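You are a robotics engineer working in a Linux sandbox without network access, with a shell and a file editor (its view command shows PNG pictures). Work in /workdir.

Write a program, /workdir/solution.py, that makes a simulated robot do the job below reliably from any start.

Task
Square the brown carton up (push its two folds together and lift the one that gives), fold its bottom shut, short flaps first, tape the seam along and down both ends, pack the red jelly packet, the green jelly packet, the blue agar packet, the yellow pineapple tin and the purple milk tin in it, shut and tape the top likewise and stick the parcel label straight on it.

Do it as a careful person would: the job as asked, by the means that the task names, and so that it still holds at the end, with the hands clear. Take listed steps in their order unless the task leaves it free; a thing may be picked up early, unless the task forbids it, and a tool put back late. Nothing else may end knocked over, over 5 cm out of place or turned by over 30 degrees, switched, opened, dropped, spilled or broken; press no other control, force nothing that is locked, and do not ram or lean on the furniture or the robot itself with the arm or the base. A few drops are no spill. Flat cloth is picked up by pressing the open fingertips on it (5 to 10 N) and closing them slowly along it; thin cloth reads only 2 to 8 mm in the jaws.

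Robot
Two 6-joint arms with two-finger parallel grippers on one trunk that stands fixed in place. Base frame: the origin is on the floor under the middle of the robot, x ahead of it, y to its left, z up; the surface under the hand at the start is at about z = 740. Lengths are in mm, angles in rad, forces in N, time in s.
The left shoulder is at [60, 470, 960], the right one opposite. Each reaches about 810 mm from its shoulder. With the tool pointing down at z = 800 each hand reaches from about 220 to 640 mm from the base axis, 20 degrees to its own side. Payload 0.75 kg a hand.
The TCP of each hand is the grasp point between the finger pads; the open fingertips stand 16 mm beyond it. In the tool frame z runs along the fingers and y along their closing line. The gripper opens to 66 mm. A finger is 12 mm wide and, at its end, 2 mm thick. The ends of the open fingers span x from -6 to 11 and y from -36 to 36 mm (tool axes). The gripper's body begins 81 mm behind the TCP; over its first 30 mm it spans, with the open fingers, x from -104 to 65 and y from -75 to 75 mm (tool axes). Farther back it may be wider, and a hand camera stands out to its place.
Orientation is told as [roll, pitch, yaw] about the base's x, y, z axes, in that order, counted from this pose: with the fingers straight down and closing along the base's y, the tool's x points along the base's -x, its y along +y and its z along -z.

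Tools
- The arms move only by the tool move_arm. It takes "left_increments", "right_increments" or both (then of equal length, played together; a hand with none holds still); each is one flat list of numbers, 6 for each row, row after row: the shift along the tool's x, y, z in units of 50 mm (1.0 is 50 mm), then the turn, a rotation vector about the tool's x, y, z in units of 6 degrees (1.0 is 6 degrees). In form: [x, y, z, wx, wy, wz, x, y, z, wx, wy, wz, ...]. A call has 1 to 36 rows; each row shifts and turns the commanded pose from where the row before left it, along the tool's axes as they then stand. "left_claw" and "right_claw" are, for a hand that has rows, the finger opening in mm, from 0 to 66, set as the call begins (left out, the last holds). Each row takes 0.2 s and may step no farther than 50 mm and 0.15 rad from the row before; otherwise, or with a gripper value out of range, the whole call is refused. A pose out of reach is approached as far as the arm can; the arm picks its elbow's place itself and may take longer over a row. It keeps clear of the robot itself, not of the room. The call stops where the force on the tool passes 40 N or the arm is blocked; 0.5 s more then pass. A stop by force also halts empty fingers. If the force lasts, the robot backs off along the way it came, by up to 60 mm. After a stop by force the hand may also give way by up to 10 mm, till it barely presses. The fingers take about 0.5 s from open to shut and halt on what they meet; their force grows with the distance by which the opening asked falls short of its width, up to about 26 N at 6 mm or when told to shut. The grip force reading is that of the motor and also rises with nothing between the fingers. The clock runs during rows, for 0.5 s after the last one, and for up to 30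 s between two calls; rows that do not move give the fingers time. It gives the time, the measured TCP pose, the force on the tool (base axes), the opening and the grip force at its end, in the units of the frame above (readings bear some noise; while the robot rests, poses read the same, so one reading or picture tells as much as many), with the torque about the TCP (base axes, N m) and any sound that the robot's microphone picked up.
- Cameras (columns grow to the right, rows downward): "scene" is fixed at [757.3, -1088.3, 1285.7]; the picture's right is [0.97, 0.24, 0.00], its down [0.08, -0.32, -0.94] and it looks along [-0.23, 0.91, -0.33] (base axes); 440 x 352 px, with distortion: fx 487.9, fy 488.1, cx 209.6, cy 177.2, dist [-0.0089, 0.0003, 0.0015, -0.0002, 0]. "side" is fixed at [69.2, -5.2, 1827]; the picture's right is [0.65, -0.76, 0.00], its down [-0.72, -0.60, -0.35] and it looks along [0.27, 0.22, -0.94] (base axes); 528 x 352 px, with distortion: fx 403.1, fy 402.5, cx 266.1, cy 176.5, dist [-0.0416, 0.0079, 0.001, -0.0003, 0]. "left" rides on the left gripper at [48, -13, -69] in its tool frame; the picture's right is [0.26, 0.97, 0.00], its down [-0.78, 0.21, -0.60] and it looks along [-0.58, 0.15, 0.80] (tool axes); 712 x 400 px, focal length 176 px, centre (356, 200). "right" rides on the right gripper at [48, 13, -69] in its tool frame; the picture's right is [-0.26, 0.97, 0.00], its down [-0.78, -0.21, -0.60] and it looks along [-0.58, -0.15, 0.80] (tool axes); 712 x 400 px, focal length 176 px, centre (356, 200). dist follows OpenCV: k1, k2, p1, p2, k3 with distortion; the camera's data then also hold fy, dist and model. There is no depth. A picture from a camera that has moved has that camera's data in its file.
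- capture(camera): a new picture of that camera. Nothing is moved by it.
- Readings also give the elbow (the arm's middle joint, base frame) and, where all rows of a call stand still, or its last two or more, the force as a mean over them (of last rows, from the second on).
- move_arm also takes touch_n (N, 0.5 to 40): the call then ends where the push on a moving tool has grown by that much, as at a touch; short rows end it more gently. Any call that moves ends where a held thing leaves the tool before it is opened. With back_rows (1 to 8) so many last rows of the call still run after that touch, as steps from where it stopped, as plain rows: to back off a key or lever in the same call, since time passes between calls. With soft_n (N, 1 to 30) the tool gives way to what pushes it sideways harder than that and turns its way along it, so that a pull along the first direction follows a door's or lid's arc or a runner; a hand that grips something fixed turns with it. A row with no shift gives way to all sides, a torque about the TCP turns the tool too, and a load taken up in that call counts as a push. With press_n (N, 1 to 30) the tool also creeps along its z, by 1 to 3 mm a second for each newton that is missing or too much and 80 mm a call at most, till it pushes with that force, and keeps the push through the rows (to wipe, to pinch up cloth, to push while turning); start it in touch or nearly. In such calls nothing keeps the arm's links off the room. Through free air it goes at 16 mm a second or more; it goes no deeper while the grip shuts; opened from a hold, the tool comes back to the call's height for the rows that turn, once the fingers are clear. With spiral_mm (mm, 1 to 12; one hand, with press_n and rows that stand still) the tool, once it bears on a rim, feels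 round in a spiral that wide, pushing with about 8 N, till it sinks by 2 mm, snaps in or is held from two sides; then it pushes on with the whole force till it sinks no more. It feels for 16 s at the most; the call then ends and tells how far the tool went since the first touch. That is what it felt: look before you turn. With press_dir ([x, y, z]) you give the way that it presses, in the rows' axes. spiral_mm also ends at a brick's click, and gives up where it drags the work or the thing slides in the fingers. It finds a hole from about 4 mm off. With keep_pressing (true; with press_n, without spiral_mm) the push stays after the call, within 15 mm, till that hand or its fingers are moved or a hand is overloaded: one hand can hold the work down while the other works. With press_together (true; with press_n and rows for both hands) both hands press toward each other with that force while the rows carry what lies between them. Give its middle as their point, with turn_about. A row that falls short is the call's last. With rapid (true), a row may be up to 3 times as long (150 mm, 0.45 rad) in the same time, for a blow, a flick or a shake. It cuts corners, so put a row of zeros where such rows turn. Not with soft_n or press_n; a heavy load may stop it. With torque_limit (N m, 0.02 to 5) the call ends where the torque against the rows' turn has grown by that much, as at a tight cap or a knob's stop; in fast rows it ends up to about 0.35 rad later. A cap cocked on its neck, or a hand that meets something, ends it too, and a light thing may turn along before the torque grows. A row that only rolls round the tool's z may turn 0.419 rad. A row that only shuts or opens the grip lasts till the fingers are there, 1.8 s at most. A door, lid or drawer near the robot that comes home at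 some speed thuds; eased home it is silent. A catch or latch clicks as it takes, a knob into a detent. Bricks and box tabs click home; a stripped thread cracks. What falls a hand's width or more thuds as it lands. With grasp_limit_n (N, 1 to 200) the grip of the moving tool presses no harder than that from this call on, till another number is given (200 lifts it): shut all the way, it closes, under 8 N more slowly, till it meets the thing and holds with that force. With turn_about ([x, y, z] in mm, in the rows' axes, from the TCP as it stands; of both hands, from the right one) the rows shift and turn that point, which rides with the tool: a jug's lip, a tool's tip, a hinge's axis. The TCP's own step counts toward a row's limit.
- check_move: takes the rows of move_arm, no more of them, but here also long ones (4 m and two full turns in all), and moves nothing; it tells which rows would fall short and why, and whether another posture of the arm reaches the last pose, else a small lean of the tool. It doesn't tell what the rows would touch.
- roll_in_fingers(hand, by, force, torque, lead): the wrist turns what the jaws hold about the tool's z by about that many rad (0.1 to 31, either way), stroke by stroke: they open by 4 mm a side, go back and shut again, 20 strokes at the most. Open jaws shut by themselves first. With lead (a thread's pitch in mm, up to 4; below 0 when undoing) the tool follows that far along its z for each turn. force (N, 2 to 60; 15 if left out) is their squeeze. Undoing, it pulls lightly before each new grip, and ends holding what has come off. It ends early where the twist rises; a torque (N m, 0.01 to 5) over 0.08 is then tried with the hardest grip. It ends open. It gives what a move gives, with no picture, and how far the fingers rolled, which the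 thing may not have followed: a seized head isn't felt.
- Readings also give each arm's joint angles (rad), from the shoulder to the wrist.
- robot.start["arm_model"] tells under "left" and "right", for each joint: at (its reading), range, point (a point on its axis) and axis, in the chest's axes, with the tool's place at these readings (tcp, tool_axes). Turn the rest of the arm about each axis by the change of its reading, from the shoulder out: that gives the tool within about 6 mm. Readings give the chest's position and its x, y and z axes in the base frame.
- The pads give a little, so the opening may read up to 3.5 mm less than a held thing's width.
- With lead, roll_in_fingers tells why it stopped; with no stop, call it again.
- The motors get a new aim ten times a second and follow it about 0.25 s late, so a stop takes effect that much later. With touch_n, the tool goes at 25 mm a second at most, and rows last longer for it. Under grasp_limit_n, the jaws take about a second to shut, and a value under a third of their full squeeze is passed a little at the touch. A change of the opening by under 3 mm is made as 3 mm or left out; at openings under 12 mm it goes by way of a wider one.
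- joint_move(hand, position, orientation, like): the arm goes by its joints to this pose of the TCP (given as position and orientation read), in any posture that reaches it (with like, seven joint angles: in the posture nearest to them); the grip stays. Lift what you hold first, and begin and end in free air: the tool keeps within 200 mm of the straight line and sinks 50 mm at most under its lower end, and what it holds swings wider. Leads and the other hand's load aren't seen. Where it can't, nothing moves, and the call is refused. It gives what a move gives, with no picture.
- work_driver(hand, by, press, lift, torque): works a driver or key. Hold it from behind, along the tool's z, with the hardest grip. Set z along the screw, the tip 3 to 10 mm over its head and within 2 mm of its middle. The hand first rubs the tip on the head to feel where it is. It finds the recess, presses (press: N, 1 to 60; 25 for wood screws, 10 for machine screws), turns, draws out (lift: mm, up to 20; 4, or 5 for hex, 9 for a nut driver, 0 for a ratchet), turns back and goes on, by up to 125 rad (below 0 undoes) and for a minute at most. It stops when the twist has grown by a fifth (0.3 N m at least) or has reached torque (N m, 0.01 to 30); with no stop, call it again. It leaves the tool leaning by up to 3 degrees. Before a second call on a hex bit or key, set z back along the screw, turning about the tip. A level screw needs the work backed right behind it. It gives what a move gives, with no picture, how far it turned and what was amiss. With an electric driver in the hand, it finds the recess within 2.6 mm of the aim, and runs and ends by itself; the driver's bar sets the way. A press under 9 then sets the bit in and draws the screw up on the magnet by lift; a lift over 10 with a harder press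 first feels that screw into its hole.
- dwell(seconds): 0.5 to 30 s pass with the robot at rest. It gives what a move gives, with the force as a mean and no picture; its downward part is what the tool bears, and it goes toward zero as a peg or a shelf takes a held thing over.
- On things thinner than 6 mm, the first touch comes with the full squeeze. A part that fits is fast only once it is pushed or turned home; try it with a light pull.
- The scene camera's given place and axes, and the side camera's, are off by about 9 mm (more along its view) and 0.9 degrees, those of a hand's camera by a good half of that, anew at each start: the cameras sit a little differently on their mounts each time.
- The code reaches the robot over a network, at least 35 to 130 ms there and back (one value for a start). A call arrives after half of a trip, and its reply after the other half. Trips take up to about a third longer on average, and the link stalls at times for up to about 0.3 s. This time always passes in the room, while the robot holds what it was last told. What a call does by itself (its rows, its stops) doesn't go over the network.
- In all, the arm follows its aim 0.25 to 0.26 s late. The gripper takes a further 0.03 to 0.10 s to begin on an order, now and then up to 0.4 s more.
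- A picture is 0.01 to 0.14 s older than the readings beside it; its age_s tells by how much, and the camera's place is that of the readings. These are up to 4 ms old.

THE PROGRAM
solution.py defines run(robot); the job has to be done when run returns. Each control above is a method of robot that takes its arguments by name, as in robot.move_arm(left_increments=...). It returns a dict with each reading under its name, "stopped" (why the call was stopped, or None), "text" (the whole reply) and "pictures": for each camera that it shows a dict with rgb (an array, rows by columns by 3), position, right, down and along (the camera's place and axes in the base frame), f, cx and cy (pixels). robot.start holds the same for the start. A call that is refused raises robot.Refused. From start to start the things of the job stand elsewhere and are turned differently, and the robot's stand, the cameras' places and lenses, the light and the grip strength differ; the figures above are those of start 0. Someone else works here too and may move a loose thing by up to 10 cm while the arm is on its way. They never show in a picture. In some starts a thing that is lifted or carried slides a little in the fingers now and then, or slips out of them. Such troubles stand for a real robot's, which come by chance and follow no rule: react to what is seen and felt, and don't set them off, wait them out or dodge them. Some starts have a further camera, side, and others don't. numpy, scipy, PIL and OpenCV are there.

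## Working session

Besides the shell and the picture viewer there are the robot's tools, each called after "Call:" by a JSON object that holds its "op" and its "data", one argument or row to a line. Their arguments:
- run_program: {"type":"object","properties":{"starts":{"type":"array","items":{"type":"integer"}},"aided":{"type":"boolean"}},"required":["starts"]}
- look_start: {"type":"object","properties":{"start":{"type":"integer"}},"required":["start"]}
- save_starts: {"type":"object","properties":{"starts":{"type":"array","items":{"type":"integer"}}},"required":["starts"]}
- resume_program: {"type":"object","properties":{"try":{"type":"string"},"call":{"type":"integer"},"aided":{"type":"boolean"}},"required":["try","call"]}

Start 0 reads:
time: 0.0
left_position: [322.1, 455.4, 1047.9]
left_orientation: [0.002, 0.014, -0.002]
left_force: [0.2, 0.9, 1.0]
left_wrist_torque: [-0.01, -0.04, -0.01]
left_finger_gap: 66.0
left_finger_force: 0.1
left_joint angles: [0.056, -0.309, 0.0, 1.934, -0.002, 1.531, 0.054]
left_elbow: [26.1, 471.9, 1263.8]
right_position: [352.5, 5.2, 973.4]
right_orientation: [-0.016, 0.011, 0.005]
right_force: [0.0, 1.0, 0.4]
right_wrist_torque: [0.01, 0.03, 0.0]
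right_finger_gap: 66.0
right_finger_force: 0.0
right_joint angles: [1.019, 0.887, 0.0, 0.45, 0.002, 1.826, 1.014]
right_elbow: [202.0, -239.7, 1104.1]
chest position: [-0.1, 0.0, 960.0]
chest axes: [[1.0, 0.0, 0.0], [0.0, 1.0, 0.0], [0.0, 0.0, 1.0]]
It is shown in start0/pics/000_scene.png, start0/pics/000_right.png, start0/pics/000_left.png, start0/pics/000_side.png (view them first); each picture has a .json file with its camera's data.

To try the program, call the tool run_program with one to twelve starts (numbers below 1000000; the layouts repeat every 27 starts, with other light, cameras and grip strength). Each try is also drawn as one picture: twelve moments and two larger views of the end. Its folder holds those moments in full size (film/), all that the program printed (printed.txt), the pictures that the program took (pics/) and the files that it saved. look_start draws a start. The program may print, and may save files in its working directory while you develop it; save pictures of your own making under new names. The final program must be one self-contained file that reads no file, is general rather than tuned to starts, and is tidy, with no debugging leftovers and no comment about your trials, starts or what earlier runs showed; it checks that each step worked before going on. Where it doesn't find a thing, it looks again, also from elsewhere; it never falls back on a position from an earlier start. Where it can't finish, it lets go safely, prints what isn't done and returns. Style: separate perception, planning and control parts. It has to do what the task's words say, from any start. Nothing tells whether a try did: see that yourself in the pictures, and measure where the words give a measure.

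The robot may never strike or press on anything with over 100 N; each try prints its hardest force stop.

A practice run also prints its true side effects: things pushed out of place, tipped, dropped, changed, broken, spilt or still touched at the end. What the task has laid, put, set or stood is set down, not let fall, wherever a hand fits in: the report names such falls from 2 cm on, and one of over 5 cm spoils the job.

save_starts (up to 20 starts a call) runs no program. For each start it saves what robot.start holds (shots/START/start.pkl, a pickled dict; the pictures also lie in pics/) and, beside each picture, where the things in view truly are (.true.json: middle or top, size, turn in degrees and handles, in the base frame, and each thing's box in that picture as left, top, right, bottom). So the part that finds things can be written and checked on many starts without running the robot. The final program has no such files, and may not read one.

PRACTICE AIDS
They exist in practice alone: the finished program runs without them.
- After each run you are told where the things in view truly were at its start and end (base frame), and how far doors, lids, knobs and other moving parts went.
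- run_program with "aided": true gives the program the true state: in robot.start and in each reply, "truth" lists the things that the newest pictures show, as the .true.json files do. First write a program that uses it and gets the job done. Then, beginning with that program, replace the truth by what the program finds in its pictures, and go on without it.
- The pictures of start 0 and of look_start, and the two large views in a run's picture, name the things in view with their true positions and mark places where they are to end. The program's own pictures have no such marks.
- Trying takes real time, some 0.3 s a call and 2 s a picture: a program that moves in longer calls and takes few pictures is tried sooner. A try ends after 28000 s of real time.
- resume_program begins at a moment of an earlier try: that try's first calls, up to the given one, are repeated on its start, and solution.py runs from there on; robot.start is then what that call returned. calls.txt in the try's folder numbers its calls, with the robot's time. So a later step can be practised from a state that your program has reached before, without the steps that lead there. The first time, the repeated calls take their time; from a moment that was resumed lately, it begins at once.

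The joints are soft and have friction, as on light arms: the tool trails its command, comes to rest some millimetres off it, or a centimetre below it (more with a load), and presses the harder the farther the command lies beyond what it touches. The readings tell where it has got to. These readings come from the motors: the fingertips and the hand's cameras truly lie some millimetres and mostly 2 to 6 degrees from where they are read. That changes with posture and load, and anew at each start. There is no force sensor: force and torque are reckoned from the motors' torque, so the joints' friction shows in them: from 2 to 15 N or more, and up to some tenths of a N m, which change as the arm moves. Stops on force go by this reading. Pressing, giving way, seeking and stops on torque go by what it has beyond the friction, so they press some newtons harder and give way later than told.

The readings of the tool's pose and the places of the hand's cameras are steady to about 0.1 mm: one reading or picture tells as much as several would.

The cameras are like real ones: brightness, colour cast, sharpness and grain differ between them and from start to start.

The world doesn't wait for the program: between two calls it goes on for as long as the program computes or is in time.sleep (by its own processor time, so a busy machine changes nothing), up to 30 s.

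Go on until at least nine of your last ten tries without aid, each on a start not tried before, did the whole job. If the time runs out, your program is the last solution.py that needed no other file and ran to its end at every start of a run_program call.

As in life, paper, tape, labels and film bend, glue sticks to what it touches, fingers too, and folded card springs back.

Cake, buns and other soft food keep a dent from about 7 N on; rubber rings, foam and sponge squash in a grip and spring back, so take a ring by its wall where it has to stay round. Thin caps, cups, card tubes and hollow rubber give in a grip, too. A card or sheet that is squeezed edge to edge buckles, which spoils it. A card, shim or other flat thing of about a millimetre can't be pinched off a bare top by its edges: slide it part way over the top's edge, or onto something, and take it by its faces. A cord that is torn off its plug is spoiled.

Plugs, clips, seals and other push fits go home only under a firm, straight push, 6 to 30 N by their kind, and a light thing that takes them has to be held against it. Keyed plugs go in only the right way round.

```bash
cd /workdir; ls -laR . | head -100; nproc; free -g; python3 -c "import numpy, scipy, cv2, PIL; print(numpy.__version__, scipy.__version__, cv2.__version__, PIL.__version__)"; python3 --version
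```

```text
.:
total 16
drwxr-xr-x  4 agent agent 4096 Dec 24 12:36 .
drwxr-xr-x 22 root  root  4096 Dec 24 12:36 ..
drwxr-xr-x  2 agent agent 4096 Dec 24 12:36 pics
drwxr-xr-x  3 agent agent 4096 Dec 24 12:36 start0

./pics:
total 8
drwxr-xr-x 2 agent agent 4096 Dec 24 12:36 .
drwxr-xr-x 4 agent agent 4096 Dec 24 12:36 ..

./start0:
total 12
drwxr-xr-x 3 agent agent 4096 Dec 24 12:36 .
drwxr-xr-x 4 agent agent 4096 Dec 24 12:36 ..
drwxr-xr-x 2 agent agent 4096 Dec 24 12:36 pics

./start0/pics:
total 1296
drwxr-xr-x 2 agent agent   4096 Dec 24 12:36 .
drwxr-xr-x 3 agent agent   4096 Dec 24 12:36 ..
-rw-r--r-- 1 agent agent    195 Jan  1  1970 000_left.json
-rw-r--r-- 1 agent agent 376841 Jan  1  1970 000_left.png
-rw-r--r-- 1 agent agent    196 Jan  1  1970 000_right.json
-rw-r--r-- 1 agent agent 405463 Jan  1  1970 000_right.png
-rw-r--r-- 1 agent agent    276 Jan  1  1970 000_scene.json
-rw-r--r-- 1 agent agent 240013 Jan  1  1970 000_scene.png
-rw-r--r-- 1 agent agent    271 Jan  1  1970 000_side.json
-rw-r--r-- 1 agent agent 270927 Jan  1  1970 000_side.png
2
               total        used        free      shared  buff/cache   available
Mem:               3           0           3           0           0           3
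Swap:              0           0           0
2.3.5 1.16.1 4.12.0 12.3.0
Python 3.13.15
```

View /workdir/start0/pics/000_scene.png

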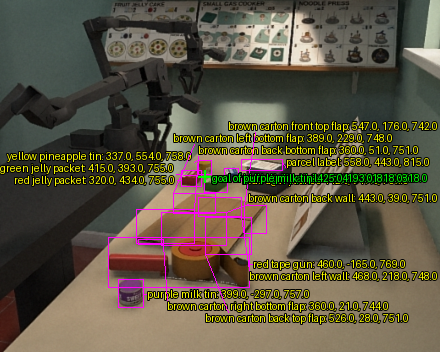

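View /workdir/start0/pics/000_side.png

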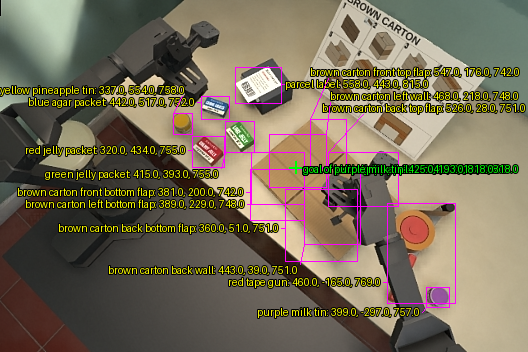

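View /workdir/start0/pics/000_left.png

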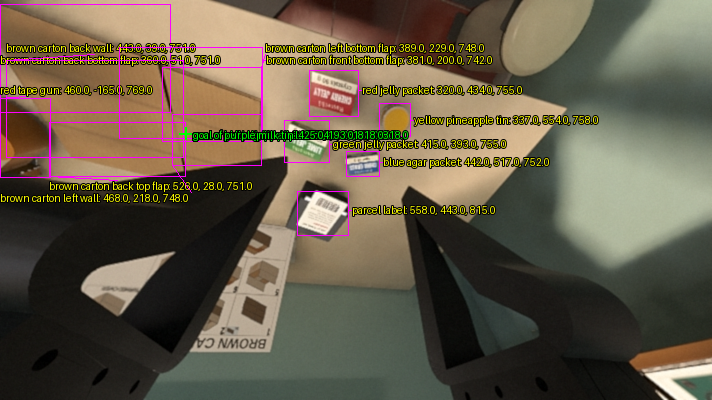

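View /workdir/start0/pics/000_right.png

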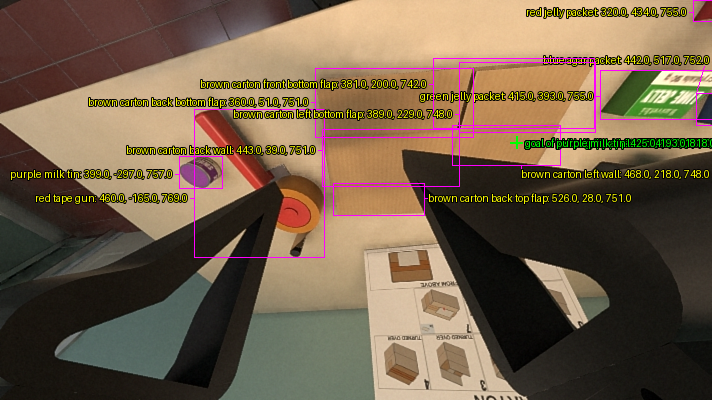

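Call:
{"op": "save_starts", "data": {
  "starts": [0,1,2,3,4,5,6,7,8,9,10,11,12,13,14,15,16,17,18,19]
}}

```text
shots/0: start.pkl, pics/000_scene.true.json, pics/000_right.true.json, pics/000_left.true.json, pics/000_side.true.json
shots/1: start.pkl, pics/000_scene.true.json, pics/000_right.true.json, pics/000_left.true.json, pics/000_side.true.json
shots/2: start.pkl, pics/000_scene.true.json, pics/000_right.true.json, pics/000_left.true.json, pics/000_side.true.json
shots/3: start.pkl, pics/000_scene.true.json, pics/000_right.true.json, pics/000_left.true.json, pics/000_side.true.json
shots/4: start.pkl, pics/000_scene.true.json, pics/000_right.true.json, pics/000_left.true.json, pics/000_side.true.json
shots/5: start.pkl, pics/000_scene.true.json, pics/000_right.true.json, pics/000_left.true.json, pics/000_side.true.json
shots/6: start.pkl, pics/000_scene.true.json, pics/000_right.true.json, pics/000_left.true.json, pics/000_side.true.json
shots/7: start.pkl, pics/000_scene.true.json, pics/000_right.true.json, pics/000_left.true.json, pics/000_side.true.json
shots/8: start.pkl, pics/000_scene.true.json, pics/000_right.true.json, pics/000_left.true.json, pics/000_side.true.json
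shots/9: start.pkl, pics/000_scene.true.json, pics/000_right.true.json, pics/000_left.true.json, pics/000_side.true.json
shots/10: start.pkl, pics/000_scene.true.json, pics/000_right.true.json, pics/000_left.true.json, pics/000_side.true.json
shots/11: start.pkl, pics/000_scene.true.json, pics/000_right.true.json, pics/000_left.true.json, pics/000_side.true.json
shots/12: start.pkl, pics/000_scene.true.json, pics/000_right.true.json, pics/000_left.true.json, pics/000_side.true.json
shots/13: start.pkl, pics/000_scene.true.json, pics/000_right.true.json, pics/000_left.true.json, pics/000_side.true.json
shots/14: start.pkl, pics/000_scene.true.json, pics/000_right.true.json, pics/000_left.true.json, pics/000_side.true.json
shots/15: start.pkl, pics/000_scene.true.json, pics/000_right.true.json, pics/000_left.true.json, pics/000_side.true.json
shots/16: start.pkl, pics/000_scene.true.json, pics/000_right.true.json, pics/000_left.true.json, pics/000_side.true.json
shots/17: start.pkl, pics/000_scene.true.json, pics/000_right.true.json, pics/000_left.true.json, pics/000_side.true.json
shots/18: start.pkl, pics/000_scene.true.json, pics/000_right.true.json, pics/000_left.true.json, pics/000_side.true.json
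shots/19: start.pkl, pics/000_scene.true.json, pics/000_right.true.json, pics/000_left.true.json, pics/000_side.true.json
```

```bash
cd /workdir; cat start0/pics/*.json; ls -R shots | head -60
```

```text
{"position": [275.5, 442.1, 1118.6], "right": [-0.2546, 0.967, 0.0042], "down": [0.7829, 0.2035, 0.5879], "along": [0.5676, 0.1529, -0.8089], "f": 175.8, "cx": 356.0, "cy": 200.0, "age_s": 0.114}{"position": [305.0, 19.0, 1044.0], "right": [0.2505, 0.968, -0.0177], "down": [0.7817, -0.1915, 0.5935], "along": [0.5711, -0.1625, -0.8047], "f": 175.8, "cx": 356.0, "cy": 200.0, "age_s": 0.101}{"position": [757.3, -1088.3, 1285.7], "right": [0.9709, 0.2397, 0.0], "down": [0.0802, -0.3247, -0.9424], "along": [-0.2259, 0.9149, -0.3345], "f": 487.9, "cx": 209.6, "cy": 177.2, "fy": 488.1, "dist": [-0.0089, 0.0003, 0.0015, -0.0002, 0], "model": "radial", "age_s": 0.107}{"position": [69.2, -5.2, 1827.0], "right": [0.6453, -0.7639, 0.0], "down": [-0.7162, -0.605, -0.3479], "along": [0.2657, 0.2245, -0.9375], "f": 403.1, "cx": 266.1, "cy": 176.5, "fy": 402.5, "dist": [-0.0416, 0.0079, 0.001, -0.0003, 0], "model": "radial", "age_s": 0.106}shots:
0
1
10
11
12
13
14
15
16
17
18
19
2
3
4
5
6
7
8
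9

shots/0:
pics
start.pkl

shots/0/pics:
000_left.json
000_left.png
000_left.true.json
000_right.json
000_right.png
000_right.true.json
000_scene.json
000_scene.png
000_scene.true.json
000_side.json
000_side.png
000_side.true.json

shots/1:
pics
start.pkl

shots/1/pics:
000_left.json
000_left.png
000_left.true.json
000_right.json
000_right.png
000_right.true.json
000_scene.json
000_scene.png
000_scene.true.json
000_side.json
000_side.png
000_side.true.json

shots/10:
pics
```

Call:
{"op": "save_starts", "data": {
  "starts": [20,21,22,23,24,25,26]
}}

```text
shots/20: start.pkl, pics/000_scene.true.json, pics/000_right.true.json, pics/000_left.true.json, pics/000_side.true.json
shots/21: start.pkl, pics/000_scene.true.json, pics/000_right.true.json, pics/000_left.true.json, pics/000_side.true.json
shots/22: start.pkl, pics/000_scene.true.json, pics/000_right.true.json, pics/000_left.true.json, pics/000_side.true.json
shots/23: start.pkl, pics/000_scene.true.json, pics/000_right.true.json, pics/000_left.true.json, pics/000_side.true.json
shots/24: start.pkl, pics/000_scene.true.json, pics/000_right.true.json, pics/000_left.true.json, pics/000_side.true.json
shots/25: start.pkl, pics/000_scene.true.json, pics/000_right.true.json, pics/000_left.true.json, pics/000_side.true.json
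shots/26: start.pkl, pics/000_scene.true.json, pics/000_right.true.json, pics/000_left.true.json, pics/000_side.true.json
```

```bash
cd /workdir; cat shots/0/pics/000_side.true.json; echo; python3 -c "
import pickle
s=pickle.load(open('shots/0/start.pkl','rb'))
for k,v in s.items():
    if k=='pictures':
        for c,p in v.items(): print(c,{a:(b.shape if hasattr(b,'shape') else b) for a,b in p.items()})
    else: print(k,':',v)
"
```

```text
{"time_s": 0.0, "things": [{"name": "red jelly packet", "centre": [320.0, 434.0, 755.0], "size": [75.0, 50.0, 30.0], "yaw": -92.0, "tilt": 0, "foot_top_z": [740.0, 770.0], "box": [192, 136, 224, 167]}, {"name": "brown carton inside", "top": [425.0, 193.0, 818.0], "size": [198.0, 138.0], "yaw": -98.0}, {"name": "green jelly packet", "centre": [415.0, 393.0, 755.0], "size": [75.0, 50.0, 30.0], "yaw": -104.0, "tilt": 0, "foot_top_z": [740.0, 770.0], "box": [225, 121, 254, 152]}, {"name": "blue agar packet", "centre": [442.0, 517.0, 752.0], "size": [70.0, 42.0, 24.0], "yaw": -71.0, "tilt": 0, "foot_top_z": [740.0, 764.0], "box": [201, 96, 229, 119]}, {"name": "yellow pineapple tin", "centre": [337.0, 554.0, 758.0], "size": [52.0, 52.0, 36.0], "yaw": -89.0, "tilt": 0, "foot_top_z": [740.0, 776.0], "box": [173, 113, 192, 134]}, {"name": "purple milk tin", "centre": [399.0, -297.0, 757.0], "size": [48.0, 48.0, 34.0], "yaw": -102.0, "tilt": 0, "foot_top_z": [740.0, 774.0], "box": [426, 287, 449, 307]}, {"name": "parcel label", "centre": [558.0, 443.0, 815.0], "size": [76.0, 114.0, 0.0], "yaw": -109.0, "tilt": 0, "foot_top_z": [814.0, 816.0], "box": [235, 67, 281, 103]}, {"name": "brown carton back bottom flap", "centre": [360.0, 51.0, 751.0], "handles": [[326.0, 22.0, 751.0]], "moves": "turns", "axis": [-0.14, -0.99, 0.0], "pivot": [398.0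, 46.0, 751.0], "now": 0.0, "shut_open": [90.0, 0.0], "box": [285, 189, 357, 261]}, {"name": "brown carton right bottom flap", "centre": [360.0, 21.0, 744.0], "handles": [[334.0, 49.0, 744.0]], "moves": "turns", "axis": [0.14, 0.99, -0.03], "pivot": [398.0, 15.0, 744.0], "now": -0.0, "shut_open": [90.0, 0.0]}, {"name": "brown carton back wall", "centre": [443.0, 39.0, 751.0], "moves": "turns", "axis": [-0.99, 0.14, 0.0], "pivot": [429.0, -65.0, 749.0], "now": 178.0, "shut_open": [90.0, 0.0], "box": [304, 167, 360, 244]}, {"name": "brown carton back top flap", "centre": [526.0, 28.0, 751.0], "handles": [[556.0, 24.0, 751.0]], "moves": "turns", "axis": [0.14, 0.99, 0.0], "pivot": [488.0, 33.0, 751.0], "now": 0.0, "shut_open": [90.0, 0.0], "box": [328, 152, 398, 206]}, {"name": "red tape gun", "centre": [460.0, -165.0, 769.0], "size": [307.0, 125.0, 58.0], "yaw": 10.0, "tilt": 0, "foot_top_z": [740.0, 798.0], "handles": [[371.0, -198.0, 769.0]], "box": [387, 203, 455, 303]}, {"name": "brown carton front bottom flap", "centre": [381.0, 200.0, 742.0], "handles": [[356.0, 237.0, 742.0]], "moves": "turns", "axis": [0.14, 0.99, 0.0], "pivot": [419.0, 194.0, 742.0], "now": 0.0, "shut_open": [90.0, 0.0], "box": [250, 169, 304, 220]}, {"name": "brown carton left bottom flap", "centre": [389.0, 229.0, 748.0], "handles": [[356.0, 209.0, 749.0]], "moves": "turns", "axis": [-0.14, -0.99, 0.03], "pivot": [427.0, 223.0, 748.0], "now": 0.0, "shut_open": [90.0, 0.0], "box": [251, 152, 304, 204]}, {"name": "brown carton left wall", "centre": [468.0, 218.0, 748.0], "moves": "turns", "axis": [-0.99, 0.14, 0.0], "pivot": [458.0, 143.0, 749.0], "now": 2.0, "shut_open": [90.0, 0.0], "box": [269, 134, 326, 187]}, {"name": "brown carton front top flap", "centre": [547.0, 176.0, 742.0], "handles":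 [[577.0, 172.0, 742.0]], "moves": "turns", "axis": [-0.14, -0.99, 0.0], "pivot": [509.0, 181.0, 742.0], "now": 0.0, "shut_open": [90.0, 0.0], "box": [310, 119, 346, 168]}]}
stopped : None
text : time: 0.0
left_position: [322.1, 455.4, 1047.9]
left_orientation: [0.002, 0.014, -0.002]
left_force: [0.2, 0.9, 1.0]
left_wrist_torque: [-0.01, -0.04, -0.01]
left_finger_gap: 66.0
left_finger_force: 0.1
left_joint angles: [0.056, -0.309, 0.0, 1.934, -0.002, 1.531, 0.054]
left_elbow: [26.1, 471.9, 1263.8]
right_position: [352.5, 5.2, 973.4]
right_orientation: [-0.016, 0.011, 0.005]
right_force: [0.0, 1.0, 0.4]
right_wrist_torque: [0.01, 0.03, 0.0]
right_finger_gap: 66.0
right_finger_force: 0.0
right_joint angles: [1.019, 0.887, 0.0, 0.45, 0.002, 1.826, 1.014]
right_elbow: [202.0, -239.7, 1104.1]
chest position: [-0.1, 0.0, 960.0]
chest axes: [[1.0, 0.0, 0.0], [0.0, 1.0, 0.0], [0.0, 0.0, 1.0]]
time : 0.0
left_position : [322.1, 455.4, 1047.9]
left_orientation : [0.002, 0.014, -0.002]
left_force : [0.2, 0.9, 1.0]
left_wrist_torque : [-0.01, -0.04, -0.01]
left_finger_gap : 66.0
left_finger_force : 0.1
left_joint angles : [0.056, -0.309, 0.0, 1.934, -0.002, 1.531, 0.054]
left_elbow : [26.1, 471.9, 1263.8]
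right_position : [352.5, 5.2, 973.4]
right_orientation : [-0.016, 0.011, 0.005]
right_force : [0.0, 1.0, 0.4]
right_wrist_torque : [0.01, 0.03, 0.0]
right_finger_gap : 66.0
right_finger_force : 0.0
right_joint angles : [1.019, 0.887, 0.0, 0.45, 0.002, 1.826, 1.014]
right_elbow : [202.0, -239.7, 1104.1]
chest position : [-0.1, 0.0, 960.0]
chest axes : [[1.0, 0.0, 0.0], [0.0, 1.0, 0.0], [0.0, 0.0, 1.0]]
scene {'position': (3,), 'right': (3,), 'down': (3,), 'along': (3,), 'f': 487.9, 'cx': 209.6, 'cy': 177.2, 'fy': 488.1, 'dist': (5,), 'model': 'radial', 'age_s': 0.107, 'rgb': (352, 440, 3)}
right {'position': (3,), 'right': (3,), 'down': (3,), 'along': (3,), 'f': 175.8, 'cx': 356.0, 'cy': 200.0, 'age_s': 0.101, 'rgb': (400, 712, 3)}
left {'position': (3,), 'right': (3,), 'down': (3,), 'along': (3,), 'f': 175.8, 'cx': 356.0, 'cy': 200.0, 'age_s': 0.114, 'rgb': (400, 712, 3)}
side {'position': (3,), 'right': (3,), 'down': (3,), 'along': (3,), 'f': 403.1, 'cx': 266.1, 'cy': 176.5, 'fy': 402.5, 'dist': (5,), 'model': 'radial', 'age_s': 0.106, 'rgb': (352, 528, 3)}
arm_model : {'left': {'at': [0.0562, -0.30823, 0.0, 1.93313, -0.00105, 1.53118, 0.05358], 'range': [[-3.05433, 3.05433], [-1.81514, 1.22173], [0.0, 0.0], [0.03491, 3.10669], [-3.05433, 3.05433], [-1.8326, 2.19911], [-3.05433, 3.05433]], 'point': [[60.0, 470.0, -48.0], [60.0, 470.0, 0.0], [60.0, 470.0, 0.0], [25.8, 471.9, 303.9], [225.2, 460.7, 293.1], [324.9, 455.1, 287.7], [323.4, 455.3, 183.0]], 'axis': [[0.0, 0.0, -1.0], [0.0561, 0.9984, 0.0], [0.0, 0.0, 0.0], [0.0561, 0.9984, 0.0], [-0.997, 0.0561, 0.0541], [0.0562, 0.9984, 0.001], [0.0144, -0.0018, 0.9999]], 'slides': [False, False, False, False, False, False, False], 'tcp': [322.1, 455.5, 88.0], 'tool_axes': [[-0.9999, 0.0018, 0.0136], [0.0018, 1.0, 0.0018], [-0.0136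, 0.0018, -0.9999]]}, 'right': {'at': [1.0191, 0.88628, 0.0, 0.44995, 0.00087, 1.82474, 1.01334], 'range': [[-3.05433, 3.05433], [-1.81514, 1.22173], [0.0, 0.0], [0.03491, 3.10669], [-3.05433, 3.05433], [-1.8326, 2.19911], [-3.05433, 3.05433]], 'point': [[60.0, -470.0, -48.1], [60.0, -470.0, 0.0], [60.0, -470.0, 0.0], [201.5, -240.0, 143.6], [303.5, -74.3, 190.1], [354.5, 8.5, 213.3], [353.3, 6.8, 108.6]], 'axis': [[0.0, 0.0, 1.0], [-0.8516, 0.5241, 0.0], [0.0, 0.0, 0.0], [-0.8516, 0.5241, 0.0], [0.5098, 0.8283, 0.2324], [-0.8517, 0.5239, 0.0009], [-0.0109, -0.0161, -0.9998]], 'slides': [False, False, False, False, False, False, False], 'tcp': [352.4, 5.3, 13.6], 'tool_axes': [[-0.9999, -0.0052, 0.0102], [-0.0053, 0.9999, -0.016], [-0.0101, -0.016, -0.9998]]}}
```

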